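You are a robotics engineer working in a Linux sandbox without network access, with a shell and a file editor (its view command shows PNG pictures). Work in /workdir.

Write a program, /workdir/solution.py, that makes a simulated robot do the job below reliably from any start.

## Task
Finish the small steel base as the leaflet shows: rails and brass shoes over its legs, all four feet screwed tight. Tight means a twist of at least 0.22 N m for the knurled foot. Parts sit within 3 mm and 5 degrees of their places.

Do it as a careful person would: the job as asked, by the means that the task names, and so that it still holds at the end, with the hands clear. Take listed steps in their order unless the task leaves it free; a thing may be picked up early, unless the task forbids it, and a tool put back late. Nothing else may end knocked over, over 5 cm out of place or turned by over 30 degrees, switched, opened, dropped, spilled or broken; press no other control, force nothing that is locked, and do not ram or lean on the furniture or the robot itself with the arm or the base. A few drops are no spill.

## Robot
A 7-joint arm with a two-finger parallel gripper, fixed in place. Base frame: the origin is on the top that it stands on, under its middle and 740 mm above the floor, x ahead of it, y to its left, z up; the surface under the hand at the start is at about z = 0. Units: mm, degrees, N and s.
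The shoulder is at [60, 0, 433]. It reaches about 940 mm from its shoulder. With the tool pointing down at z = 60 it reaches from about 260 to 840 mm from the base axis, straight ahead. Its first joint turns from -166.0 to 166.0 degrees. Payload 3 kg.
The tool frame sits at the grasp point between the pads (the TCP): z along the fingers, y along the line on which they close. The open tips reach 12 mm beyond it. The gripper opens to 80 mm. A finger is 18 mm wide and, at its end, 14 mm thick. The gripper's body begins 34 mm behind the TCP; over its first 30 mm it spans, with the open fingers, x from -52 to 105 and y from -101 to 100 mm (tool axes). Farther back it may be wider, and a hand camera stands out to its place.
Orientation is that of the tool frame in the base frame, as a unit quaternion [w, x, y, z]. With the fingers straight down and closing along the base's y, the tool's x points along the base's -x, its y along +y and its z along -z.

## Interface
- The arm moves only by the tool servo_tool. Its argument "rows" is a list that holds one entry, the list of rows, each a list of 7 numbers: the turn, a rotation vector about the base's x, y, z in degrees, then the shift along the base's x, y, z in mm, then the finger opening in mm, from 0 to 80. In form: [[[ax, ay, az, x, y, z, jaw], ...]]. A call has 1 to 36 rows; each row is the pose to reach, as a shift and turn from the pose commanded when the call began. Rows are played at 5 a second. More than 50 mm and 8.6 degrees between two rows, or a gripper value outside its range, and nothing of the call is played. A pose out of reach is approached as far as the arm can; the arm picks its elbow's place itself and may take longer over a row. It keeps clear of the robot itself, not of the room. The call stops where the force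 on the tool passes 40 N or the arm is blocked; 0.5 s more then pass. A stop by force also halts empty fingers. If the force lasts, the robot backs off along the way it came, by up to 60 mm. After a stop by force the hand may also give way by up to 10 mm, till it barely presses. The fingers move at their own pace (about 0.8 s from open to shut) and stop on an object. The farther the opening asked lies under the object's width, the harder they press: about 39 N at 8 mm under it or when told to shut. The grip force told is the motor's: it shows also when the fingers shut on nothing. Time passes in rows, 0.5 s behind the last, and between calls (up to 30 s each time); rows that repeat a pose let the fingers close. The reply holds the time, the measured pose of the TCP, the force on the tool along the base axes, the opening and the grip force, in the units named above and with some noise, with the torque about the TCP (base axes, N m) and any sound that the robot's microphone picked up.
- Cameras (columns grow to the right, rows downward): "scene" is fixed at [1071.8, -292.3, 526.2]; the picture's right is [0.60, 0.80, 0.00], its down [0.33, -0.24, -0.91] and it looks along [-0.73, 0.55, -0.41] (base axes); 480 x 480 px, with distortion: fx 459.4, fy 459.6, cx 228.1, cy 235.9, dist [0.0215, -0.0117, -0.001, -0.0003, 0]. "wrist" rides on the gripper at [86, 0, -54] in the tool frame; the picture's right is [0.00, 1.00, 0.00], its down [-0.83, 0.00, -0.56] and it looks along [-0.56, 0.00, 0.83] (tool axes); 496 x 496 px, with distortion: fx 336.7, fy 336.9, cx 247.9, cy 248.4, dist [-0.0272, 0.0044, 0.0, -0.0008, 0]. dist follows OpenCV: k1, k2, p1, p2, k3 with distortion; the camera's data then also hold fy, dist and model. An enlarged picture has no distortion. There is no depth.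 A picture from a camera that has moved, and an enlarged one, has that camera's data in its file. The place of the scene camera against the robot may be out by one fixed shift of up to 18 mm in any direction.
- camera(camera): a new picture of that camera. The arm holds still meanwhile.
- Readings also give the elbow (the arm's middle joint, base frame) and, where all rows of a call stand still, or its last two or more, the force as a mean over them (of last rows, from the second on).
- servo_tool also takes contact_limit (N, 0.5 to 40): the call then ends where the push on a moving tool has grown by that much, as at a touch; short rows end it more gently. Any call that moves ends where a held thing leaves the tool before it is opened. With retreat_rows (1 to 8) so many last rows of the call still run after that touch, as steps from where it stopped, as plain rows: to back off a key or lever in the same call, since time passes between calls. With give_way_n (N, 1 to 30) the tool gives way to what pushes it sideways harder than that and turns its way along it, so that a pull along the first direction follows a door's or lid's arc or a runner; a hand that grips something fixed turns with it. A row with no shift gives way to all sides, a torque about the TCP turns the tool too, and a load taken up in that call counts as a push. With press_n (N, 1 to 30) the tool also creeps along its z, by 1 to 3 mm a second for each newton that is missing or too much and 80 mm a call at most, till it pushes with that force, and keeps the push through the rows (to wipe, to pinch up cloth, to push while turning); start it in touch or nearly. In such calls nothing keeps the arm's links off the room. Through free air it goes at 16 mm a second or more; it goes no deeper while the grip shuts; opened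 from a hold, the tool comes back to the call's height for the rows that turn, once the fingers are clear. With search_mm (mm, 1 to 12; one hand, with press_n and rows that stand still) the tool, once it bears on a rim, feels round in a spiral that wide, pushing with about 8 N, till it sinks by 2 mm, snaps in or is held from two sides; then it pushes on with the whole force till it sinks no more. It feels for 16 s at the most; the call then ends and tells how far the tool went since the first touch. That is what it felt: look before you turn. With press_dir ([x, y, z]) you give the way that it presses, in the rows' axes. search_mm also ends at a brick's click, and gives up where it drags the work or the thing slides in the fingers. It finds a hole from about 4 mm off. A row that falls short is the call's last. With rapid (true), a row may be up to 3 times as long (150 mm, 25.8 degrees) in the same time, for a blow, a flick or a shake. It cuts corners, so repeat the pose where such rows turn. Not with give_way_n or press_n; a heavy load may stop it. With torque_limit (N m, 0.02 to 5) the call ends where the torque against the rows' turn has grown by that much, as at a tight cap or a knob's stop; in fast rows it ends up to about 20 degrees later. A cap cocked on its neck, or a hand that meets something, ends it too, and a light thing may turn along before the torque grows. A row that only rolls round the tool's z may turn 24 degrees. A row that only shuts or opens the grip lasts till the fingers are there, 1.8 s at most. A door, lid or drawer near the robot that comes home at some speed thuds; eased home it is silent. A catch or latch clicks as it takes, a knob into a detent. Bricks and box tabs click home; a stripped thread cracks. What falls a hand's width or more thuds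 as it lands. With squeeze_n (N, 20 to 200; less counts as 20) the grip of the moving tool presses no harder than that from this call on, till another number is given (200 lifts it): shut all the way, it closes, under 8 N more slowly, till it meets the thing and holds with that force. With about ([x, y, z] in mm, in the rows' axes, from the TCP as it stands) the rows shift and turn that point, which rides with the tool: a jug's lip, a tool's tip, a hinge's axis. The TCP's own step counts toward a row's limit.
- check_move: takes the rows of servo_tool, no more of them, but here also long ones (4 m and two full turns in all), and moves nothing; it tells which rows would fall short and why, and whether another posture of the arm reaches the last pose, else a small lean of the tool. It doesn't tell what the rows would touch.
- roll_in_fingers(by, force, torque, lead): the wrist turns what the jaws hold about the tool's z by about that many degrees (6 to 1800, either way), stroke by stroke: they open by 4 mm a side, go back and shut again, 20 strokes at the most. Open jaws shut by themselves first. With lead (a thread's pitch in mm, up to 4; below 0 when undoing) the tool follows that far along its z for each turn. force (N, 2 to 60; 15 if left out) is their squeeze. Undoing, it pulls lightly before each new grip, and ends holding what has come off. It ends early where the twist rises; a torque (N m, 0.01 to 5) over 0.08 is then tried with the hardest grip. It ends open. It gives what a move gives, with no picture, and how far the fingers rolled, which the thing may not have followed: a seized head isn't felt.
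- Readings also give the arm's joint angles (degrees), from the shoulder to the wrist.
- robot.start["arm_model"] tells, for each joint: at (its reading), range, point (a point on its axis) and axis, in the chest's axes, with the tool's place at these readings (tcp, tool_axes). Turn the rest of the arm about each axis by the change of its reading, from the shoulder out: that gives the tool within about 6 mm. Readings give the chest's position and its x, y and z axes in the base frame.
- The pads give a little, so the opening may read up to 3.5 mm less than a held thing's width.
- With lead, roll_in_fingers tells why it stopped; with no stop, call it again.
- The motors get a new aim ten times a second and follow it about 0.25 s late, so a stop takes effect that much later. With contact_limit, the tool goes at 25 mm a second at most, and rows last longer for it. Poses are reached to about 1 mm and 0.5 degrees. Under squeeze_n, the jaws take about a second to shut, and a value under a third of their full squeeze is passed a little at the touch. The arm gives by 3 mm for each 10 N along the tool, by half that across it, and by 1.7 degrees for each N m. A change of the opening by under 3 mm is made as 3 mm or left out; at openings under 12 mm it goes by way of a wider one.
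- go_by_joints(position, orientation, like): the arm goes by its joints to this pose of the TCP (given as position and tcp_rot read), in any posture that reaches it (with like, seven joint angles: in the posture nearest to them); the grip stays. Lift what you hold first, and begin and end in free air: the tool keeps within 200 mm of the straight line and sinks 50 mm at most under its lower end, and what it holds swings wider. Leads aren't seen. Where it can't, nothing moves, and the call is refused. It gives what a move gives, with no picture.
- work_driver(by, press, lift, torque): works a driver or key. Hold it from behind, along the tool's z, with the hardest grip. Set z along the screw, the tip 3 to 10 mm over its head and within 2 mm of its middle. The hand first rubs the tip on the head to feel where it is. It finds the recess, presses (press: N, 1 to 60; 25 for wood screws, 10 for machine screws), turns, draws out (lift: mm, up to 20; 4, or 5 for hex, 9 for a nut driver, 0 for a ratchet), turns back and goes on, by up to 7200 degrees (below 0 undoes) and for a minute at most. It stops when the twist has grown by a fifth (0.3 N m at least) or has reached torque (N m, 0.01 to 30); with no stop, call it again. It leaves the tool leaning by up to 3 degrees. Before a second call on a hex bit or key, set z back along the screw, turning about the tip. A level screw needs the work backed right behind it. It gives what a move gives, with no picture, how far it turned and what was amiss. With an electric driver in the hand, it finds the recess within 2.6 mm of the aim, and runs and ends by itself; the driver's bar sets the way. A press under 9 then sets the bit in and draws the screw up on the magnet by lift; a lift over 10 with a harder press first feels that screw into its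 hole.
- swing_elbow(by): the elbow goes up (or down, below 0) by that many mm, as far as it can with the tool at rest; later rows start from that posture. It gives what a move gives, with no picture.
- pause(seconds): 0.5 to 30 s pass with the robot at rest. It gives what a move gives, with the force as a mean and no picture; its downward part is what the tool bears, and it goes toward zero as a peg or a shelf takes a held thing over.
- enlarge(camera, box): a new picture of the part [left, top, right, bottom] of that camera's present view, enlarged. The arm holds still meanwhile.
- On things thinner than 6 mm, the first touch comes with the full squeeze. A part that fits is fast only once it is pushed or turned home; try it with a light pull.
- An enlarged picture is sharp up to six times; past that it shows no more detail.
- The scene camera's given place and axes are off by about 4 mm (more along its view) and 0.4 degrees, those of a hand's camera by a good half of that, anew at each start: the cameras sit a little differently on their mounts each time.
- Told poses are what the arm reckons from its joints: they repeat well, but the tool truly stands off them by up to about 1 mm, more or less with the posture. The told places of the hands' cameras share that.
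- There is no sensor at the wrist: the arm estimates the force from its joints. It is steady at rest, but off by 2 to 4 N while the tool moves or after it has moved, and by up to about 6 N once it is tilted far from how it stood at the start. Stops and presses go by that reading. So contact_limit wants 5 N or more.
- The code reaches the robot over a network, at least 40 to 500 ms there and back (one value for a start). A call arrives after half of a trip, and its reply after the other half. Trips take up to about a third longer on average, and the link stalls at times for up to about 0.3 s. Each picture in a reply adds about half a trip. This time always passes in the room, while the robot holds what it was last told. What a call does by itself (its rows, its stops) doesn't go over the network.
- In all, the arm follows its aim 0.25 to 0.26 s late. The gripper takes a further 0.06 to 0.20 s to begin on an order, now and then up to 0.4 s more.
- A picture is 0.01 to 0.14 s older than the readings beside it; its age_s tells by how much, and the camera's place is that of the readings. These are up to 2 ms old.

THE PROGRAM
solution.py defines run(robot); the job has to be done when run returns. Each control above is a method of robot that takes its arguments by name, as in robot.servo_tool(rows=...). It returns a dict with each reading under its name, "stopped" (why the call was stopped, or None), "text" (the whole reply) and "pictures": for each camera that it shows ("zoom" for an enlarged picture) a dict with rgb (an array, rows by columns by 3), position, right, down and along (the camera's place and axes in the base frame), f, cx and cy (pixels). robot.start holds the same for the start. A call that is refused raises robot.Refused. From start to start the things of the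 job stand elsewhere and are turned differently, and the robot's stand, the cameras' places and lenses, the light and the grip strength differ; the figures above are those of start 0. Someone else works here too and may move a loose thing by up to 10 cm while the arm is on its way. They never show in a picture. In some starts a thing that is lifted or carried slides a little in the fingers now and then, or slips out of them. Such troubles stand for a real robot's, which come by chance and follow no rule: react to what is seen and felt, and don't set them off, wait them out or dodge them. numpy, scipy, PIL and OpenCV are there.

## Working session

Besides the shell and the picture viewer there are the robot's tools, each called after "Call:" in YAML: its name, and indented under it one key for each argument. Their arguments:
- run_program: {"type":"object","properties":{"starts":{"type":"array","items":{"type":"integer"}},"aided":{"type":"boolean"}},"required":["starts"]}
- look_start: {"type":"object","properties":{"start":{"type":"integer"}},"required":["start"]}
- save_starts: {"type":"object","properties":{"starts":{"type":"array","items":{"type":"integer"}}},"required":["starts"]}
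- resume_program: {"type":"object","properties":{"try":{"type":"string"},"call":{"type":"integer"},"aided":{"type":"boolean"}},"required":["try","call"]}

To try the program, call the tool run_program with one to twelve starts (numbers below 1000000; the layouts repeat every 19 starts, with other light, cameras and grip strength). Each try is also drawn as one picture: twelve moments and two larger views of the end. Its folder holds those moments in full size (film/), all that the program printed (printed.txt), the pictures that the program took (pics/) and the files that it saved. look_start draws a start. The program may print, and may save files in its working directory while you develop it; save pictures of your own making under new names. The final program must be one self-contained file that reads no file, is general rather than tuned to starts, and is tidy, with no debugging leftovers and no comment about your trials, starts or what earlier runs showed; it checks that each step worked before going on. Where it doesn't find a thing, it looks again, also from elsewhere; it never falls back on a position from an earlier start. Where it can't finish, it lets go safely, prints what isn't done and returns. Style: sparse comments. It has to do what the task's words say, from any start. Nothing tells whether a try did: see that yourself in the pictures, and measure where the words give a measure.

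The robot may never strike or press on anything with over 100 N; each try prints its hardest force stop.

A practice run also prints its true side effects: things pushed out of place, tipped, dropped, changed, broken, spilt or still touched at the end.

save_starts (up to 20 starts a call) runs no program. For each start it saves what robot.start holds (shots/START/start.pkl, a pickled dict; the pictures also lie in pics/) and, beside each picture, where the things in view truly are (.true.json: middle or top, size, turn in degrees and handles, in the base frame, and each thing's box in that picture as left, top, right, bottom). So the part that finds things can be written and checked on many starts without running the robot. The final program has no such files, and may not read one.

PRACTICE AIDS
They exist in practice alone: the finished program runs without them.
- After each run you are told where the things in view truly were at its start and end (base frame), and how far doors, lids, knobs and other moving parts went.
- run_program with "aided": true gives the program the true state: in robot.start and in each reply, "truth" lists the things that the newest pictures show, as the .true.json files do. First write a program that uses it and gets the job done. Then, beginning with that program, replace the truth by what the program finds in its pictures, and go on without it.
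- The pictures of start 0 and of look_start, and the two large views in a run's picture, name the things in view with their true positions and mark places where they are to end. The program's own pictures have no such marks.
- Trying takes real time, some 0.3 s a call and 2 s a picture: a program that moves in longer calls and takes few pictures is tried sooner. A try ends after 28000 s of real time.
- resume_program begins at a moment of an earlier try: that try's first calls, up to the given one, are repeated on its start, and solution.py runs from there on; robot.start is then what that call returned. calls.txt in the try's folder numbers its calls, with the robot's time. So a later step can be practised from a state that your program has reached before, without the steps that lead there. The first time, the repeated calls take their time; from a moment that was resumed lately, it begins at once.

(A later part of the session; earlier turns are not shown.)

```bash
cd /workdir; cat dev/p5_job.py
```

```text
# ---------------------------------------------------------------- the job

ENTRY = {LONG: 60.0, SHORT: 46.0, SHOE: 32.0, FOOT: 15.0}  # height over its slot at which a part meets the leg
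EMPTY = 9.0  # shut fingers that are open less than this hold nothing
THREAD, STROKE, SQUEEZE = 6.0, 150.0, 28.0  # at this squeeze the pads slip on a foot only once it is tight


class Job:
    def __init__(self, robot):
        self.arm = Arm(robot)
        self.setbacks = Trouble, robot.Refused, ValueError, cv2.error  # the last two: a view with nothing in it to fit
        self.eyes = Eyes(self.arm)
        self.room = Room(self.eyes)
        self.planner = Planner(self.arm, self.room)
        self.held, self.grip, self.aimed, self.tight = None, None, None, set()
        self.sides = itertools.cycle((0, 180, 20, 160))  # a second look at a part is from elsewhere
        self.early = 7  # moves left for clearing the base's surroundings before the first rail
        scene = View(robot.start["pictures"]["scene"])
        self.bench, self.front = scene.ground(120) * [1, 1, 0], scene.eye

    def go(self, pose, jaw=None, rest=4, then=()):
        """Through free air to a pose, in a posture from which the arm can go on along then."""
        arm, held = self.arm, self.held and Part(self.held.kind, self.grip.inv()).skin(14)
        route = arm.spare(pose) > -5 and self.planner.route(pose, then, max(arm.opening, jaw or 0), self.room.solids(self.held), held)
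        if not route:
            raise Blocked("no free way for the hand was found")
        path, swing, onward = route
        if swing:
            arm.play(path, jaw)
            arm.swing(*swing)
            path = onward
        arm.play(path + [pose] * rest, jaw)
        if rest > 2:
            arm.trim()

    def overlook(self, point):
        """Takes the camera high over the point, or as near to that as the arm has room. Tells whether it got there."""
        arm, (radius, way, *_) = self.arm, self.arm.polar(Pose(point))
        for radius in np.clip(radius, 340, 680) + np.arange(0, 160, 30):
            point = arm.unpolar(np.r_[radius, np.clip(way, -115, 115), np.zeros(5)]).p
            with contextlib.suppress(Blocked):
                self.go(self.eyes.post(point, bearing(point - arm.shoulder) + 180, 34, 780, 0), jaw=80)
                return True
        return False

    def survey(self, *kinds):
        """Looks over the table from one place after another till all parts of these kinds are known."""
        spots = [(0, -130), (-250, -90), (250, -90), (0, -340), (0, 30), (-330, -330), (330, -330)]
        for n, (x, y) in enumerate(spots):
            if self.overlook(self.room.base([x, y, 0])):
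                self.room.scan(0.6 if n else 1.0)
                if not any(self.room.missing(kind) > 0 for kind in kinds):
                    return

    def fix_base(self, pairs):
        """Takes the base's pose from points in its frame and where they were seen."""
        own, seen = (np.array(p) for p in zip(*pairs))
        R, a, b = self.room.base.R, own - own.mean(0), seen - seen.mean(0)
        if len(own) > 1:
            R = rz(np.degrees(np.arctan2(np.cross(a, b)[:, 2].sum(), (a * b)[:, :2].sum())))
        if np.abs(R.apply(a) - b)[:, :2].max() > 4:
            return False
        self.room.base = Pose(seen.mean(0) - R.apply(own.mean(0)), R)
        return True

    def find_base(self):
        room, before = self.room, self.room.base
        kind, z = BASE, 22
        rails = [SLOTS[k][i] for k, i in room.filled if k is LONG]
        if rails:
            edges = join(*((slot(LONG.edges[0]), LONG.edges[1]) for slot in rails))
            kind, z = Kind("base", BASE.size, edges, yaws=before.yaw + np.arange(-45, 46, 3), least=0.3, apart=40), 94
        centre = self.bench if before is None else before.p
        for shift in ((0, 0), (-110, 0), (0, 150), (0, -150), (140, 0)):
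            if not self.overlook(centre + rz(bearing(centre)).apply([*shift, 0])):
                continue
            view = self.eyes.wide()
            for pose in Plan(view, view.ground(z), 520, 2.0, STAND + view.fingers).peaks(kind)[:2]:
                backward = pose.axis(1) @ (self.front - pose.p) > 0 if before is None else pose.axis(0) @ before.axis(0) < 0
                room.base = Pose([*pose.p[:2], LEG_TOP], pose.R * rz(180 * backward))
                if room.fit_rails(self.eyes.zoom(room.base(LEGS - 40 * UP), 40)) if rails else self.fit_rings(view):
                    return
                room.base = before
        raise Trouble("the base wasn't found")

    def fit_rings(self, view):
        legs = [leg for leg in LEGS if not hidden(view.eye, self.room.base(leg)[None], view.fingers, 4)[0]]
        pairs = [(leg, self.eyes.spot(RING, self.room.base(leg), 14)) for leg in legs]
        pairs = [(leg, found[0]) for leg, found in pairs if found]
        return len(pairs) >= 3 and self.fix_base(pairs)

    def sight(self, kind, point, R, twice=True):
        """Measures a round thing with the hand turned by R: from two sides, so that errors of the camera's place cancel."""
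        solids, camera = self.room.solids(self.held), self.eyes.expected(spin(R))
        held = self.held and Part(self.held.kind, self.grip.inv())
        rim, skin, options = point + circle(kind.size[0] / 2 + 4, z=1.5, n=8)[0], held and held.skin(14), []
        for u, v in itertools.product((0, -0.3, 0.3, -0.55, 0.55), (-0.55, -0.35, -0.15, 0.05)):
            ray = camera.axes @ [u, v, 1] / norm([u, v, 1])
            for distance in (130, 160, 195, 240) if slant(-ray) < 56 else ():
                pose = Pose(point - ray * distance - camera.eye, R)
                near = fingers(self.arm.opening, pose) + (Part(held.kind, pose * held.pose).solids() if held else [])
                if (self.arm.spare(pose) > 5 and not hidden(pose.p + camera.eye, rim, near, 2).any()
                        and not hidden(pose.p + camera.eye, rim + UP * 2, solids, 0).any()
                        and self.planner.clearance([pose], self.arm.opening, solids, skin) > 15):
                    options.append((distance / 8 + slant(-ray) / 3 + 10 * abs(u), ray, pose))
                    break
        lines = []
        while options and len(lines) < 1 + twice:
            option = min(options, key=lambda o: o[0] + sum(2 * max(28 - np.degrees(norm(o[1] - r)), 0) for _, r in lines))
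            options = [o for o in options if norm(o[1] - option[1]) > 0.25]
            self.go(option[2])
            found = self.eyes.spot(kind, point, 8) or (None if lines else self.eyes.spot(kind, point, 30))
            if found:
                point = found[0]
                lines.append((found[1].eye, (point - found[1].eye) / norm(point - found[1].eye)))
        if not lines and R.apply([1, 0, 0])[2] < -0.3:
            return self.sight(kind, point, R * ry(20), twice)
        if not lines:
            raise Missing(f"the {kind.name} wasn't seen")
        across = [np.eye(3) - np.outer(ray, ray) for _, ray in lines]
        return np.linalg.solve(sum(across) + 0.001 * np.eye(3), sum(a @ eye for a, (eye, _) in zip(across, lines)) + 0.001 * point)

    def examine(self, part):
        """Looks at a fallen part from nearby: at a shoe's end, at a foot's side. From above their poses look alike."""
        solids, axis = self.room.solids(part), bearing(part.pose.axis(2)) + 90 * (part.kind is FOOT) + next(self.sides)
        views = itertools.product((0.1, 0.3), ((0, 38), (14, 22), (34, 0)), (280, 420), (0, 180), (0, 30, -30))
        for screened, (tilt, slope), distance, turn, aside in views:
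            pose = self.eyes.post(part.middle, axis + turn + aside, tilt, distance, slope)
            if hidden(pose(self.arm.camera.p), part.skin(15), solids).mean() < screened and self.planner.descend([pose], 80, solids):
                with contextlib.suppress(Blocked):
                    self.go(pose, jaw=80)
                    break
        else:
            self.overlook(part.middle)
        part = self.room.review(part)
        if part:
            part.examined = True

    def check_grip(self):
        """Looks at how the part lies in the fingers now. Tells whether it was made out."""
        part, arm = self.held, self.arm
        if arm.opening < EMPTY:
            raise Trouble(f"the {part.kind.name} isn't in the fingers")
        view = self.eyes.wide() if part.kind in RAILS else self.eyes.zoom((arm.at * self.grip.inv())([0, 0, -17]), 36)
        part.pose = arm.at * self.grip.inv()
        share, pose = fit_held(view, part.kind, part.pose, arm.at, () if part.kind in RAILS else self.room.solids(part))
        note('grip', round(share, 2), (arm.at.inv() * pose * self.grip).p, round(slant(part.pose.R.inv().apply(pose.axis(2))), 1))  # DBG
        if share > part.kind.sure - 0.04:
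            part.pose, self.grip = pose, pose.inv() * arm.at
        return share > part.kind.sure - 0.04

    def take(self, grasp):
        """Shuts the fingers on a part. Gives the tool's pose, or None where the grasp has to be planned anew."""
        arm, room, planner, part = self.arm, self.room, self.planner, grasp.part
        note('PICK', part.kind.name, part.middle.round(0), round(part.lean), 'grip', grasp.grip.p.round(0), 'tilt', round(slant(-(part.pose * grasp.grip).axis(2))), 'jaw', grasp.jaw, 'lifts', len(grasp.lifts))  # DBG
        planned = part.pose * grasp.grip
        way = planner.approach(planned)
        onward = straight(*way, *(m * planned for m in grasp.lifts))
        self.go(way[0], jaw=grasp.jaw, then=onward)
        if not arm.can_follow(onward):
            planner.refused.append(planned)
            return None
        view = self.eyes.wide()
        for other in room.loose:
            skin = other.skin(12)
            if other is not part and gap(planned(finger_skin(grasp.jaw)), other.solids()) < 12 and view.shows(skin).mean() > 0.3:
                room.locate(other, view)
        if not room.locate(part, view):
            if part.kind in RAILS:
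                room.loose.remove(part)
            elif room.review(part):
                return None
            planner.refused.append(planned)
            raise Trouble(f"the {part.kind.name} isn't where it was")
        poses = [Pose(part.pose(grasp.grip.p), planned.R)] if grasp.tows else [hold[1] for hold in planner.holds(part)]
        pose = min(poses, key=lambda p: norm(p.p - planned.p) + angle(p.R, planned.R))
        way = planner.approach(pose)
        if planner.clearance(way[1:], grasp.jaw, room.solids(part)) < 3.8:
            note('no room')  # DBG
            return None
        if arm.feel(*way[1:], limit=7) and norm(arm.at.p - pose.p) > 2.5 and arm.feel(pose, limit=6):
            if norm(arm.at.p - pose.p) > 3:
                planner.refused.append(planned)
                arm.move(*way[-2::-1], mm=15)
                raise Trouble(f"the fingers met something on the way to the {part.kind.name}")
        arm.grip(0, squeeze_n=200)
        note('shut', arm.opening)  # DBG
        if not (grasp.width - 6 if grasp.square else EMPTY) < arm.opening < grasp.width + 2.5:
            arm.grip(grasp.jaw)
            arm.move(*way[-2::-1], mm=15)
            raise Trouble(f"the fingers missed the {part.kind.name}")
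        return pose

    def pick(self, grasp):
        part, pose = grasp.part, self.take(grasp)
        if pose:
            self.held, self.grip = part, part.pose.inv() * self.arm.at
            self.arm.move(*(m * pose for m in grasp.lifts), mm=18, deg=4, rest=2)
            if grasp.square:
                self.check_grip()
        return bool(pose)

    def tow(self, part):
        """Slides a part to a better place. Tells whether there was a way to try."""
        arm, grasp = self.arm, self.planner.tow(part)
        pose = grasp and self.take(grasp)
        if pose:
            arm.move(*(m * pose for m in grasp.lifts), mm=8, deg=2, rest=1)
            part.pose = grasp.lifts[-1] * grasp.lifts[0].inv() * part.pose
            arm.grip(grasp.jaw)
            arm.move(*self.planner.approach(arm.goal)[-2::-1], mm=15)
            self.survey(part.kind)
        return bool(grasp)

    def let_go(self, jaw=0):
        arm, jaw, self.held = self.arm, max(round(self.arm.opening + 12), jaw), None
        if arm.grip(jaw, may_stop=True):
            arm.grip(jaw)
        arm.move(arm.goal + UP * 85, mm=18, rest=3)

    def set_down(self, *leans, **wishes):
        """Puts the held part on bare table, at the first of these leans that can be had."""
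        part = self.held
        for lean, wishes in [(leans[0], wishes)] + [(lean, dict(handy=False)) for lean in (*leans, None)]:
            pose = self.planner.berth(part, self.grip, lean, **wishes)
            if pose:
                break
        else:
            raise Trouble(f"there is no room to put the {part.kind.name} down")
        note('SET DOWN', lean, pose.p.round(0))  # DBG
        self.go(pose + UP * 60, rest=2, then=straight(pose + UP * 60, pose))
        self.arm.move(pose + UP * 18, mm=15)
        for limit in (5, 6, 8):
            if self.arm.at.p[2] > pose.p[2] + 3:
                self.arm.feel(pose + UP * -2, limit=limit)
        part.pose = pose * self.grip.inv()
        if lean == TIPPING:
            part.pose = part.kind.lying(part.middle, bearing(part.pose.axis(2)), *part.kind.rests[1])
        self.let_go(0 if part.kind in RAILS else 62)

    def sink(self, seat, entry, enough):
        """Lowers the held part to this pose, circling a little where it catches. Tells whether it got near enough."""
        arm, goal, lowest, stalls = self.arm, seat * self.grip, np.inf, 0
        while stalls < 4:
            arm.feel(goal, limit=6 if stalls < 2 else 9, mm=1.5 if self.held.kind is FOOT else 4.0)
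            height = arm.at.p[2] - goal.p[2]
            note('sink', round(height, 1), (arm.at.p - goal.p)[:2])  # DBG
            if height < enough:
                return True
            stalls, lowest = 0 if height < lowest - 2.5 else stalls + 1, min(lowest, height)
            entered = height < max(entry - 7, 0.75 * entry)
            if entered:
                goal = Pose([*arm.at.p[:2], goal.p[2]], goal.R)
            if stalls in (1, 3):
                centre, radius = goal + UP * (height - 1.5), 1.5 if entered else 2.8
                arm.play([centre + rz(1200 * s).apply([radius * np.sin(np.pi * s), 0, 0]) for s in np.linspace(0, 1, 34)],
                         may_stop=True, contact_limit=18)
        return False

    def marks(self, kind, i, turn, grip):
        """What can be measured to find this slot, the nearest first: its kind and its place in the base's frame."""
        if kind in RAILS:
            slot = SLOTS[kind][i] * spin(rz(turn))
            return [(RING, slot([s * (kind.size[0] / 2 - 28), 0, 0]) * [1, 1, 0]) for s in np.array([1, -1]) * np.sign(grip.axis(0)[0])]
        return [(BORE, SLOTS[SHOE][k].p) if (SHOE, k) in self.room.filled else (RING, LEGS[k])
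                for k in (i, *(k for k in (3 - i, i ^ 1, i ^ 2) if (FOOT, k) not in self.room.filled))]

    def aim(self, kind, grip):
        """Chooses the slot for a part held so and, unless that was just done, measures the base there.

        Gives the slot's number, the part's pose in it, and the nearest mark.
        """
        room, found = self.room, self.planner.seat(kind, grip, kind.size[1] + 10, self.aimed)
        if not found:
            raise Trouble(f"the {kind.name} can't be fitted as it lies in the fingers")
        i, turn = found[1]
        slot, marks = SLOTS[kind][i] * spin(rz(turn)), self.marks(kind, i, turn, grip)
        if self.aimed != (i, turn):
            (mark, own), R = marks[0], (room.base * slot * grip).R
            pairs = [(own, self.sight(mark, room.base(own), R))]
            shift = pairs[0][1] - room.base(own)
            if len(marks) > 1 and (kind in RAILS or norm(shift[:2]) > 3.5):
                pairs.append((marks[1][1], self.sight(marks[1][0], room.base(marks[1][1]) + shift, R, False)))
            note('SLOT', i, turn, [(seen - room.base(own)).round(1) for own, seen in pairs])  # DBG
            if not self.fix_base(pairs):
                raise Trouble("the legs aren't where they were")
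            self.fix_base(pairs[:1])
            self.aimed = i, turn
        return i, room.base * slot, marks[0]

    def install(self):
        part, kind, arm, room = self.held, self.held.kind, self.arm, self.room
        for attempt in range(4):
            i, seat, (mark, own) = self.aim(kind, self.grip)
            over, self.aimed = (seat + UP * (ENTRY[kind] + 28)) * self.grip, None
            self.go(over, then=straight(over, seat * self.grip))
            found = self.eyes.spot(mark, room.base(own), 6)
            note('mark', kind.name, found and (found[0] - room.base(own)).round(1))  # DBG
            if not attempt and not (found and norm(found[0] - room.base(own)) < 3):
                continue
            if not self.check_grip():
                raise Trouble(f"the {kind.name} wasn't made out in the fingers")
            if kind is FOOT:
                seat = Pose(seat.p, Rot.align_vectors([UP], [part.pose.axis(2)])[0] * part.pose.R)
            arm.move((seat + UP * (ENTRY[kind] + 5)) * self.grip, mm=5, deg=1.5, rest=2, squeeze_n=24 if kind is FOOT else 200)
            note('over', (seat.inv() * arm.at * self.grip.inv()).p, round(wrap((arm.at * self.grip.inv()).yaw - seat.yaw), 2))  # DBG
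            rest, enough = (THREAD + 1.5, 1.5) if kind is FOOT else (0.5, 4.5)  # a foot finds its thread by itself
            home = self.sink(seat + UP * rest, ENTRY[kind] - rest, enough)
            if home and kind not in RAILS:
                self.check_grip()
                note('entered', round(part.pose.p[2] - seat.p[2], 1), round(part.lean, 1))  # DBG
                height = part.pose.p[2] - seat.p[2]
                home = height < 14 if kind is SHOE else height < THREAD + 5.5 and part.lean < 12
            if home:
                self.let_go()
                room.loose.remove(part)
                if kind is FOOT:
                    room.filled.add((kind, i))
                elif not self.seated(kind, i):
                    room.dropped = True
                    raise Trouble(f"the {kind.name} wasn't seen in its place")
                return
            arm.move(arm.goal + UP * (seat.p[2] + ENTRY[kind] + 25 - (arm.at * self.grip.inv()).p[2]), mm=5, rest=2)
            self.check_grip()
        raise Trouble(f"the {kind.name} didn't go onto its leg")

    def seated(self, kind, i):
        """Looks whether a part sits in this slot, and notes it."""
        there = self.foot_offset(i) is not None if kind is FOOT else self.room.holds(kind, i)
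        if there:
            self.room.filled.add((kind, i))
        return there

    def hand_over(self, kind, i, roll):
        return tool(bearing(self.room.slot(kind, i).p - self.arm.shoulder) + roll)

    def foot_offset(self, i):
        """Measures how far from its place the top of the foot in this leg lies. None where there is no foot."""
        slot = self.room.slot(FOOT, i)
        try:
            off = self.sight(HEAD, slot.p + UP * THREAD / 2, self.hand_over(FOOT, i, 45)) - slot.p
        except Missing:
            return None
        note('foot', i, off)  # DBG
        return off if -4 < off[2] < THREAD + 9 else None

    def screw(self, i):
        """Turns a foot that stands in its leg till it is down and tight. One that leans is first pinched upright."""
        arm, room, firm = self.arm, self.room, False
        for _ in range(7):
            off = self.foot_offset(i)
            if off is not None and not firm and norm(off[:2]) > 3.5:
                self.find_base()
                off = self.foot_offset(i)
            if off is None:
                room.filled.discard((FOOT, i))
                raise Trouble("the foot wasn't seen in its leg")
            leans = not firm and off[2] > 2.5 and norm(off[:2]) > 4.5
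            if not leans:
                room.base += off * [1, 1, 0]
            if firm and off[2] < 2.5:
                self.tight.add(i)
                return
            grasp, half = Pose(room.slot(FOOT, i).p + UP * max(off[2] - 9.5, -3.5), self.hand_over(FOOT, i, 45)), STROKE / 2
            if leans:
                half = 20
                grasp.R = rz(np.clip(wrap(bearing(off) - bearing(grasp.axis(1)) - half, 180), -55, 55)) * grasp.R
            ends = [Pose(grasp.p - UP * s * 0.26, rz(-s * half) * grasp.R) for s in (-1, 1)]
            self.go(grasp + UP * 35, jaw=64 if leans else 50, then=straight(grasp + UP * 35, grasp, *ends))
            if arm.feel(grasp, limit=7) and arm.at.p[2] > grasp.p[2] + 3 and arm.feel(grasp, limit=7):
                raise Trouble("the fingers met something on the way to the foot")
            if firm:  # it binds though it isn't down
                self.strokes(*ends[::-1], 4)
            firm = self.strokes(*ends, 1 if leans else 26)
            arm.grip(50)
            arm.move(arm.goal + UP * 45, mm=15)
        raise Trouble("a foot didn't get tight")

    def strokes(self, start, end, most):
        """Turns the foot stroke by stroke, in short ones once it resists. Tells whether it kept on resisting."""
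        arm, free, twists = self.arm, [], []
        for _ in range(most):
            turns = int(angle(arm.goal.R, start.R) / 22) + 1
            arm.play([arm.goal] * 2 + [blend(arm.goal, start, (t + 1) / turns) for t in range(turns)], jaw=48)
            free.append(arm.twist)
            arm.grip(0, squeeze_n=SQUEEZE)
            if not 30 < arm.opening < 40:
                raise Trouble("the fingers missed the foot")
            for k in range(0, 10, 2):
                arm.play([blend(start, end, (k + t) / 10) for t in (1, 2)])
                twists.append(arm.twist)
                if k and len(free) > 2 and np.mean(twists[-3:]) - np.mean(free) > 0.17:
                    break
            note('stroke', round(free[-1], 2), np.array(twists[-1 - k // 2:]), arm.opening, (arm.at.p - arm.goal.p))  # DBG
            if len(twists) >= 18 and np.mean(twists[-18:]) - np.mean(free) > 0.17:
                return True
        return False

    def shift(self, part, lean=None, **wishes):
        """Puts a part elsewhere, by default lying as it does now. Tells whether there was a way to try."""
        lean = part.rest if lean is None else lean
        found = self.planner.grasp(part, False, suits=lambda grip: self.planner.berth(part, grip, lean, **wishes))
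        if found and self.pick(found[1]):
            self.set_down(lean, **wishes)
            self.survey(part.kind)
        return bool(found)

    def make_way(self, parts, **wishes):
        """Moves one of the parts to where it is easier to take, or else what is in its way."""
        parts = sorted(parts, key=lambda p: norm(p.middle - self.arm.shoulder))
        for part in parts:
            if part.rest == 180 and (self.shift(part, TIPPING, **wishes) or self.shift(part, handy=False, away_from=part)):
                return
            if part.rest == 55 and self.shift(part, 0, **wishes) or part.rest < 180 and self.shift(part, **wishes):
                return
        cramped = list(filter(self.planner.cramped, parts))
        if any(map(self.tow, cramped)):
            return
        for part in parts:
            for other in self.planner.blockers(part):
                if self.shift(other, away_from=part, handy=False) or self.tow(other):
                    return
        if any(self.tow(part) for part in parts if part not in cramped):
            return
        self.planner.refused.clear()
        for part in parts:
            part.examined = False
        raise Trouble(f"no way was found to take the {parts[0].kind.name}")

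    def advance(self, kind):
        """One step towards having all parts of the kind in place."""
        if self.room.missing(kind) > 0:
            self.survey(kind)
        if not self.room.parts(kind):
            raise Trouble(f"no loose {kind.name} was found")
        fallen = next((p for p in self.room.loose if p.kind not in RAILS and p.lean > 15 and not p.examined), None)
        if fallen:
            return self.examine(fallen)
        shut_in = self.early and not self.room.filled and next(filter(self.planner.shut_in, self.room.loose), None)
        self.early = self.early - 1 if shut_in else 0
        if shut_in:
            return self.make_way([shut_in], away_from=Part(BASE, self.room.base))
        grasps = [g for g in map(self.planner.grasp, self.room.parts(kind)) if g]
        if not grasps:
            return self.make_way(self.room.parts(kind))
        grasp = min(grasps, key=lambda g: g[0])[1]
        self.aim(kind, grasp.grip)
        if self.pick(grasp):
            self.install()

    def empty_hand(self):
        """Puts down what is still held, and raises the hand clear."""
        arm = self.arm
        arm.play([arm.goal] * 2, may_stop=True)
        if self.held and arm.opening < EMPTY:
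            self.room.loose.remove(self.held)
            self.held, self.room.dropped = None, True
        if not self.held and not arm.jaw:
            arm.grip(round(arm.opening + 12))
        up = arm.goal + UP * np.clip(250 - arm.goal.p[2], 0, 80 if arm.spare(arm.goal + UP * 80) > 0 else 25)
        solids = self.room.solids(*self.room.loose)
        ways = [straight(arm.goal, *marks, mm=8) for marks in ([up], self.planner.approach(arm.goal)[-2::-1])]
        arm.play(max(ways, key=lambda way: min(self.planner.clearance(way, arm.opening, solids), 2)), may_stop=True)
        if self.held:
            self.held.pose = arm.at * self.grip.inv()
            self.set_down(*(tilt for tilt, _ in self.held.kind.rests), handy=False)

    def recover(self, kind):
        """After trouble: empties the hand and takes stock of the base, its slots and the loose parts."""
        self.aimed = None
        self.empty_hand()
        self.find_base()
        self.survey()
        if self.room.missing(kind) > 0:
            for i in self.room.open_slots(kind):
                self.go(Pose(self.room.slot(kind, i).p + UP * (170 if kind in RAILS else 70), self.hand_over(kind, i, 0)), jaw=80)
                self.seated(kind, i)

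    def prepare(self, tries=3):
        """Finds the base, checks the hand's camera on it, and finds the parts."""
        room = self.room
        try:
            self.find_base()
            room.fixed = STAND + [Solid(*ranges, room.base * pose) for *ranges, pose in BEHIND]
            rings = sorted(room.base(LEGS), key=lambda r: abs(norm((r - self.arm.shoulder)[:2]) - 500))
            self.eyes.calibrate(rings[3 - tries], self.go)
            self.find_base()
            self.survey(*SLOTS)
        except self.setbacks as trouble:
            if tries == 1:
                raise
            print(f"{trouble}; looking again")
            self.prepare(tries - 1)

    def work(self):
        room = self.room
        self.prepare()
        note('FOUND', [(p.kind.name[:5], *p.middle.round().astype(int).tolist(), round(p.lean)) for p in room.loose])  # DBG
        for kind in SLOTS:
            troubled = False
            for _ in range(36):
                standing = [i for k, i in room.filled if k is FOOT and i not in self.tight]
                if not standing and not room.open_slots(kind):
                    break
                try:
                    if troubled:
                        self.recover(kind)
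                    troubled = False
                    if standing:
                        self.screw(standing[0])
                    elif room.open_slots(kind):
                        self.advance(kind)
                except self.setbacks as trouble:
                    print(f"{trouble}; looking again")
                    troubled = True
            if room.open_slots(kind):
                return

    def finish(self):
        try:
            self.empty_hand()
            self.go(self.arm.above(self.arm.goal, height=380), jaw=80, rest=1)
        except self.setbacks as trouble:
            print(f"while clearing the hand: {trouble}")
        left = [f"{len(self.room.open_slots(kind))} x {kind.name} not fitted" for kind in SLOTS if self.room.open_slots(kind)]
        left += [f"{4 - len(self.tight)} x foot not screwed tight"] * (len(self.tight) < 4)
        print("Not done: " + ", ".join(left) if left else "The base is finished.")


def run(robot):
    job = Job(robot)
    try:
        job.work()
    except job.setbacks as trouble:
        print(trouble)
    finally:
        job.finish()
```

```bash
cd /workdir; cat dev/p0_head.py dev/p2_arm.py
```

```text
"""Finishes the steel base: long rails, short rails, brass shoes, then the four feet."""
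import contextlib
import copy
import functools
import itertools

import cv2
import numpy as np
from scipy.optimize import least_squares
from scipy.spatial.transform import Rotation as Rot

LEG_TOP, SPAN_X, SPAN_Y = 140.0, 250.0, 160.0
LEGS = np.array([[x * SPAN_X / 2, y * SPAN_Y / 2, 0] for x, y in ((1, 1), (-1, 1), (-1, -1), (1, -1))])
UP = np.array([0.0, 0.0, 1.0])


def rz(deg):
    return Rot.from_euler("z", deg, degrees=True)


def ry(deg):
    return Rot.from_euler("y", deg, degrees=True)


def wrap(deg, period=360.0):
    return (deg + period / 2) % period - period / 2


def bearing(v):
    return float(np.degrees(np.arctan2(v[1], v[0])))


def norm(v):
    return float(np.linalg.norm(v))


def angle(a, b):
    return float(np.degrees((a * b.inv()).magnitude()))


def slant(v):
    """How far a direction is off straight up."""
    return float(np.degrees(np.arctan2(norm(v[:2]), v[2])))


class Pose:
    def __init__(self, p, R=None):
        self.p = np.array(p, float)
        self.R = Rot.identity() if R is None else R

    def __call__(self, points):
        return self.R.apply(points) + self.p

    def __mul__(self, other):
        return Pose(self(other.p), self.R * other.R)

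    def __add__(self, shift):
        return Pose(self.p + shift, self.R)

    def inv(self):
        return Pose(-self.R.inv().apply(self.p), self.R.inv())

    def axis(self, i):
        return self.R.as_matrix()[:, i]

    @property
    def yaw(self):
        return bearing(self.axis(0))


def spin(R):
    return Pose([0, 0, 0], R)


class Solid:
    """A box, or a cylinder along z, given by its ranges in the pose's axes."""

    def __init__(self, x, y, z, pose=Pose([0, 0, 0]), is_round=False):
        ranges = np.array([r if np.ndim(r) else (-r, r) for r in (x, y, z)], float)
        self.half, self.is_round = np.ptp(ranges, axis=1) / 2, is_round
        self.middle, self.axes = pose(ranges.mean(1)), pose.R.as_matrix()
        self.extent = np.abs(self.axes) @ self.half

    def local(self, points):
        return (points - self.middle) @ self.axes

    def distance(self, points):
        q = np.abs(self.local(points))
        if self.is_round:
            q = np.stack([np.hypot(q[..., 0], q[..., 1]), 0 * q[..., 1], q[..., 2]], -1)
        q = q - self.half
        return np.linalg.norm(np.maximum(q, 0), axis=-1) + np.minimum(q.max(-1), 0)

    def hides(self, eye, points, spare=0.0):
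        a, ray = self.local(eye), self.local(points) - self.local(eye) + 1e-9
        near, far = (-self.half - spare - a) / ray, (self.half + spare - a) / ray
        return np.maximum(np.minimum(near, far).max(-1), 0) < np.minimum(np.maximum(near, far).min(-1), 1)

    def skin(self, step):
        ticks = (np.linspace(-1, 1, int(2 * h / step) + 2) for h in self.half)
        grid = np.stack(np.meshgrid(*ticks), -1).reshape(-1, 3)
        grid = grid[np.abs(grid).max(1) == 1]
        if self.is_round:
            grid[:, :2] /= np.maximum(np.linalg.norm(grid[:, :2], axis=1, keepdims=True), 1)
        return (grid * self.half) @ self.axes.T + self.middle


def gap(points, solids, far=40.0):
    """The least distance between the points and the solids, up to far."""
    low, high = points.min(0), points.max(0)
    for s in solids:
        if (s.middle + s.extent + max(far, 0) > low).all() and (s.middle - s.extent - max(far, 0) < high).all():
            far = min(far, s.distance(points).min())
    return far


def hidden(eye, points, solids, spare=1.0):
    return functools.reduce(np.logical_or, (s.hides(eye, points, spare) for s in solids), np.zeros(len(points), bool))


# ---------------------------------------------------------------- moving

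class Trouble(Exception):
    """A step didn't work."""


class Missing(Trouble):
    """A thing isn't where it was looked for."""


class Blocked(Trouble):
    """There is no free way for the hand."""


def tool(yaw, tilt=0.0):
    """Fingers down with the camera looking towards yaw; tilt swings the fingers away from there, the camera up."""
    return rz(yaw) * ry(180 + tilt)


def fingers(jaw, pose=Pose([0, 0, 0])):
    return [Solid(x, (s * jaw / 2, s * (jaw / 2 + thick)), z, pose)
            for s in (-1, 1) for x, thick, z in ((9.5, 14, (-6, 12)), (10.5, 19, (-20, -6)), (11, 26, (-37, -20)))]


@functools.lru_cache
def finger_skin(jaw):
    return np.vstack([s.skin(6) for s in fingers(jaw)])


PALM = np.vstack([s.skin(14) for s in (
    Solid(23, 102, (-60, -34)), Solid(30, 101, (-103, -60)), Solid((-52, -30), 17, (-98, -56)),
    Solid((30, 75), 22, (-90, -56)), Solid((75, 108), 22, (-90, -46)), Solid(25, 90, (-160, -103)),
    Solid(47, 47, (-260, -103), is_round=True))])
WRIST = np.vstack([s.skin(18) for s in (  # x along the forearm, z along the sixth joint
    Solid(53, 53, (-50, 132), is_round=True), Solid((-200, 0), 36, (55, 122)), Solid((-330, -170), 52, 55))])
ELBOW = Solid(68, 68, (-100, 100), is_round=True).skin(25)
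UPPER_ARM, FOREARM, FOLDED, CRUISE = 326.6, 392.8, 216.0, 305.0


def told_pose(reply):
    return Pose(reply["position"], Rot.from_quat(np.roll(reply["tcp_rot"], -1)))


def blend(a, b, t):
    return Pose(a.p + t * (b.p - a.p), Rot.from_rotvec(t * (b.R * a.R.inv()).as_rotvec()) * a.R)


def steps(path, mm, deg):
    """Poses along path(0..1), easing in and out, no farther apart than given."""
    n = 1
    while True:
        t = np.linspace(0, 1, n + 1)
        poses = [path(s) for s in t - 0.6 * np.sin(2 * np.pi * t) / (2 * np.pi)]
        worst = max(max(norm(a.p - b.p) / mm, angle(a.R, b.R) / deg) for a, b in zip(poses, poses[1:]))
        if worst <= 1:
            return poses[1:]
        n = max(n + 1, int(n * worst))


def straight(*poses, mm=40.0, deg=8.0):
    return [p for a, b in zip(poses, poses[1:]) for p in steps(functools.partial(blend, a, b), mm, deg)]


class Reach:
    """The arm's geometry."""

    def __init__(self, start):
        model, chest = start["arm_model"], np.array(start["chest axes"])
        self.pivots, self.hinges = model["point"] @ chest + start["chest position"], model["axis"] @ chest
        self.hinges /= np.linalg.norm(self.hinges, axis=1, keepdims=True)
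        self.home, self.limits, self.shoulder = np.array(model["at"]), np.array(model["range"]).T, self.pivots[1]
        self.tcp = told_pose(start).p, told_pose(start).R.as_matrix()

    def forward(self, joints):
        """The tool's place and axes, then a point on each joint's axis, and that axis."""
        R, p, pivots, hinges = np.eye(3), np.zeros(3), [], []
        for pivot, hinge, turn in zip(self.pivots, self.hinges, np.radians(joints - self.home)):
            pivots.append(R @ pivot + p)
            hinges.append(R @ hinge)
            R = R @ cv2.Rodrigues(hinge * turn)[0]
            p = pivots[-1] - R @ pivot
        return R @ self.tcp[0] + p, R @ self.tcp[1], np.array(pivots), np.array(hinges)

    def place(self, joints):
        p, R, _, _ = self.forward(joints)
        return Pose(p, Rot.from_matrix(R))

    def links(self, joints):
        """Points all over the wrist, the forearm and the elbow."""
        _, _, pivots, hinges = self.forward(joints)
        return np.vstack([pivots[i] + points @ [hinges[i - 1], np.cross(hinges[i], hinges[i - 1]), hinges[i]]
                          for i, points in ((5, WRIST), (3, ELBOW))])

    def trace(self, joints, poses):
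        """The joint angles with which the servo follows the poses. None where it can't."""
        low, high, found = np.minimum(self.limits[0] + 1, joints - 0.5), np.maximum(self.limits[1] - 1, joints + 0.5), []
        for pose in poses:
            axes = pose.R.as_matrix()
            for _ in range(30):
                p, R, pivots, hinges = self.forward(joints)
                error = np.r_[(pose.p - p) / 1000, cv2.Rodrigues(axes @ R.T)[0].ravel()]
                if norm(error[:3]) < 0.001 and norm(error[3:]) < 0.01:
                    break
                jac = np.vstack([np.cross(hinges, p - pivots).T / 1000, hinges.T])
                step = np.degrees(jac.T @ np.linalg.solve(jac @ jac.T + 1e-5 * np.eye(6), error))
                joints = joints + step / max(np.abs(step).max() / 6, 1)
            else:
                return None
            if (joints < low).any() or (joints > high).any():
                return None
            found.append(joints)
        return found

    def posture(self, pose):
        """The joint angles for a pose high up, with the elbow up. None where there are none."""
        w, a, b = self.wrist(pose) - self.shoulder, UPPER_ARM, FOREARM
        d, z = norm(w), rz(-bearing(w)).apply(pose.axis(2))
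        lift, fold = np.degrees(np.arccos(np.clip([(a * a + d * d - b * b) / (2 * a * d),
                                                   (a * a + b * b - d * d) / (2 * a * b)], -1, 1)))
        shoulder, elbow = slant(w) - lift - 14.6, 206.7 - fold
        wrist = 180 - shoulder - elbow - np.degrees(np.arctan2(z[0], -z[2]))
        joints = np.clip([bearing(w), shoulder, 0, elbow, 0, wrist, -self.polar(pose)[3]], *self.limits)
        found = self.trace(joints, [pose])
        return None if found is None else found[0]

    def polar(self, pose):
        """Radius, bearing and height about the shoulder, then the hand's roll and lean against that bearing."""
        d = pose.p - self.shoulder
        local = rz(-bearing(d)) * pose.R * ry(180)
        q = local.as_quat()
        roll = wrap(np.degrees(2 * np.arctan2(q[2], q[3])) - 45) + 45
        return np.r_[norm(d[:2]), bearing(d), pose.p[2], roll, (local * rz(-roll)).as_rotvec()]

    def unpolar(self, v):
        return Pose(self.shoulder * [1, 1, 0] + rz(v[1]).apply([v[0], 0, v[2]]),
                    rz(v[1]) * Rot.from_rotvec(v[4:]) * rz(v[3]) * ry(180))

    def arc(self, *poses, mm=45.0):
        """Round the robot rather than through it, and the way round that the wrist can roll."""
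        marks = [self.polar(p) for p in poses]
        return [self.unfold(p, FOLDED) for a, b in zip(marks, marks[1:])
                for p in steps(lambda t: self.unpolar(a + t * (b - a)), mm, 8.0)]

    def unfold(self, pose, distance=FOLDED + 12):
        """The pose, moved outward where the arm can't fold that far."""
        while norm(self.wrist(pose) - self.shoulder) < distance:
            pose = pose + rz(bearing(pose.p - self.shoulder)).apply([3.0, 0, 0])
        return pose

    def above(self, pose, radius=330.0, height=CRUISE):
        """The place at cruising height from which the hand comes down to this pose."""
        v = self.polar(pose)
        v[0], v[2], v[3] = np.clip(v[0], radius, 750), max(v[2], height), np.clip(v[3], -103, 193)
        return self.unfold(self.unpolar(v))

    def wrist(self, pose):
        back = pose.p - 207 * pose.axis(2)
        inward = np.cross(pose.axis(2), np.cross(back - self.shoulder, UP))
        return back + 88 * inward / norm(inward)

    def spare(self, pose):
        """About how many mm the pose lies inside the arm's reach."""
        distance = norm(self.wrist(pose) - self.shoulder)
        return min(1.5 * (distance - FOLDED), UPPER_ARM + FOREARM - 2 - distance, 3 * (158 - abs(self.polar(pose)[3] - 45)))


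class Arm(Reach):
    """goal is the pose last commanded, at the one last measured."""

    def __init__(self, robot):
        super().__init__(robot.start)
        self.robot = robot
        self.read(robot.start)
        self.goal, self.jaw = self.at, 80.0
        self.camera = self.at.inv() * View(robot.start["pictures"]["wrist"]).pose

    def read(self, reply):
        self.at, self.opening, self.twist = told_pose(reply), reply["opening"], reply["moment"][2]
        self.joints = np.array(reply["joint angles"])
        return reply.get("stopped")

    def rows(self, poses):
        return [[[*map(float, (p.R * self.goal.R.inv()).as_rotvec(degrees=True)), *map(float, p.p - self.goal.p),
                  float(self.jaw)] for p in poses]]

    def play(self, poses, jaw=None, may_stop=False, **options):
        """Runs the poses. Gives why they were stopped, or None."""
        self.jaw = self.jaw if jaw is None else jaw
        for i in range(0, len(poses), 36):
            path = [self.goal, *poses[i:i + 36]]
            stopped = self.read(self.robot.servo_tool(rows=self.rows(path[1:]), **options))
            self.goal = path[-1]
            if stopped and "row's line" in stopped:
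                passed = (blend(a, b, t) for a, b in zip(path, path[1:]) for t in np.linspace(0, 1, 9))
                self.goal = min(passed, key=lambda p: norm(p.p - self.at.p) + angle(p.R, self.at.R))
            if (stopped and "row's line" not in stopped) or norm(self.at.p - self.goal.p) > 7:
                self.goal, stopped = self.at, stopped or "it fell short"
            if stopped and not may_stop:
                raise Trouble("the arm was stopped: " + stopped.split(";")[0])
            if stopped:
                return stopped
        return None

    def move(self, *poses, mm=40.0, deg=8.0, rest=0, **options):
        return self.play(straight(self.goal, *poses, mm=mm, deg=deg) + [poses[-1]] * rest, **options)

    def feel(self, *poses, limit=6.0, mm=4.0):
        """Goes slowly till something is touched. Tells whether it was."""
        stopped = self.move(*poses, mm=mm, deg=2.0, rest=1, may_stop=True, contact_limit=limit)
        if stopped and "the force on the tool" not in stopped:
            raise Trouble("the arm was stopped: " + stopped.split(";")[0])
        return bool(stopped)

    def grip(self, jaw, **options):
        return self.play([self.goal] * 4, jaw=jaw, **options)

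    def trim(self):
        """At rest in free air: takes in part of what lies between the commanded and the measured pose."""
        self.goal = Pose(blend(self.goal, self.at, 0.45).p, blend(self.goal, self.at, 0.3).R)

    def swing(self, pose, joints, splits=3):
        """Goes by the joints, in shorter stages where the robot refuses a long one."""
        try:
            stopped = self.read(self.robot.go_by_joints(position=pose.p.tolist(), like=joints.tolist(),
                                                        orientation=np.roll(pose.R.as_quat(), 1).tolist()))
        except self.robot.Refused as refusal:
            note('swing refused', self.joints.round(), joints.round(), str(refusal)[:150])  # DBG
            if not splits:
                raise Trouble(f"the arm didn't go by its joints: {refusal}") from None
            halfway = (self.joints + joints) / 2
            self.swing(self.place(halfway), halfway, splits - 1)
            return self.swing(pose, joints, splits - 1)
        if np.abs(self.joints - joints).max() > 15: note('swing off', self.joints.round(), joints.round())  # DBG
        self.goal = self.at if stopped else pose
        if stopped:
            raise Trouble("the arm was stopped: " + stopped.split(";")[0])

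    def can_follow(self, poses):
        poses = [poses[i] for i in sorted(set(np.linspace(0, len(poses) - 1, 36).astype(int)))]
        try:
            text = self.robot.check_move(rows=self.rows(poses))["text"]
            if "would fall short" in text: note('check', text[text.find('('):][:110])  # DBG
            return "would fall short" not in text
        except self.robot.Refused:
            return False


class Eyes:
    def __init__(self, arm):
        self.arm, self.robot, self.mount = arm, arm.robot, np.zeros(6)
        self.lens, self.wood = self.robot.start["pictures"]["wrist"], None

    def expected(self, pose):
        """The view that the hand's camera has from this pose of the tool."""
        camera = pose * self.arm.camera
        right, down, along = camera.R.as_matrix().T
        picture = dict(self.lens, position=camera.p, right=right, down=down, along=along)
        return View(picture, self.mount, fingers(self.arm.opening, pose))

    def taken(self, picture):
        self.arm.at = View(picture).pose * self.arm.camera.inv()
        return View(picture, self.mount, fingers(self.arm.opening, self.arm.at))

    def wide(self):
        return self.taken(self.robot.camera(camera="wrist")["pictures"]["wrist"])

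    def zoom(self, points, margin):
        """An enlarged view of these points and that many mm about them."""
        view, points = self.expected(self.arm.at), np.atleast_2d(points)
        uv = np.clip(view.project(points), 0, view.size)
        half = np.ptp(uv, axis=0).max() / 2 + margin * view.scale(points.mean(0))
        if half > 0.4 * view.size:
            return self.wide()
        half = int(max(half, view.size / 12 + 1))
        u, v = np.clip((uv.min(0) + uv.max(0)) / 2, half, view.size - half).astype(int).tolist()
        reply = self.robot.enlarge(camera="wrist", box=[u - half, v - half, u + half, v + half])
        return self.taken(reply["pictures"]["zoom"])

    def post(self, point, yaw, tilt, distance, slope, side=0.0):
        """The tool's pose with the camera that far from the point, looking at it slope degrees off the vertical."""
        eye = point + (rz(yaw) * ry(-slope)).apply([0, side, distance])
        return Pose(eye - tool(yaw, tilt).apply(self.arm.camera.p), tool(yaw, tilt))

    def tint(self, kind, view, points):
        """How much these points look like the kind, against the table's wood and in whatever light."""
        light, red, blue = (tones(sample(view.rgb, view.project(points)[None])[0]) - self.wood).T
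        return np.maximum(kind.tint(light, red, blue), kind.tint(0, red, blue)).mean()

    def spot(self, kind, point, doubt):
        """Finds a round thing near the point. Gives its place and the view, or None."""
        reach = doubt + kind.size[0] / 2 + 2
        view = self.zoom(point, reach + 2)
        slack = (4, 4, 5, 0, 0, 0) if kind is HEAD else (2, 2, 0, 0, 0, 0)
        for pose in Plan(view, point, reach, kind.step).peaks(kind)[:3]:
            share, pose = fit(view, kind.outline, pose, slack, (2.5, 1.5) * (kind is HEAD) + (1.0, 0.6, 0.4))
            note('spot', kind.name, round(share, 2), (pose.p - point).round(1), kind.tint and round(self.tint(kind, view, pose(kind.face)), 2))  # DBG
            if share * min(self.tint(kind, view, pose(kind.face)) + 0.2, 1) > 0.6 if kind.tint else share > 0.5:
                return pose.p, view
        return None

    def calibrate(self, ring, go):
        """Looks at one leg's ring from all round to learn how the camera truly sits on the hand."""
        ahead, sights = bearing(ring - self.arm.shoulder), []
        for yaw, *rest in ((180, 34, 330, 0, 0), (180, 0, 130, 15, 0), (90, 0, 130, 45, 0), (90, 0, 230, 12, 80),
                           (0, 0, 130, 15, -45), (0, -15, 150, 50, 0), (0, 25, 130, 0, 0), (-85, 0, 130, 15, 0),
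                           (-85, 0, 130, 50, 40)):
            pose = self.post(ring, ahead + yaw, *rest)
            with contextlib.suppress(Blocked):
                go(pose)
                found = self.spot(RING, ring, 10)
                if found:
                    sights.append((found[1].picture, found[1].project(found[0])))
        if len(sights) < 6:
            raise Trouble("the leg's ring wasn't seen often enough to check the camera")

        def misses(x):
            views = [View(picture, x[:6]) for picture, _ in sights]
            off = [(v.project(x[6:]) - uv) / v.scale(x[6:]) for v, (_, uv) in zip(views, sights)]
            return np.r_[np.ravel(off) / 0.12, x[:3] / 0.4, x[3:6] / 2.5, (x[8] - LEG_TOP) / 1.0]

        self.mount = least_squares(misses, np.r_[np.zeros(6), ring], loss="soft_l1").x[:6]
        note('calib', len(sights), self.mount)  # DBG
```

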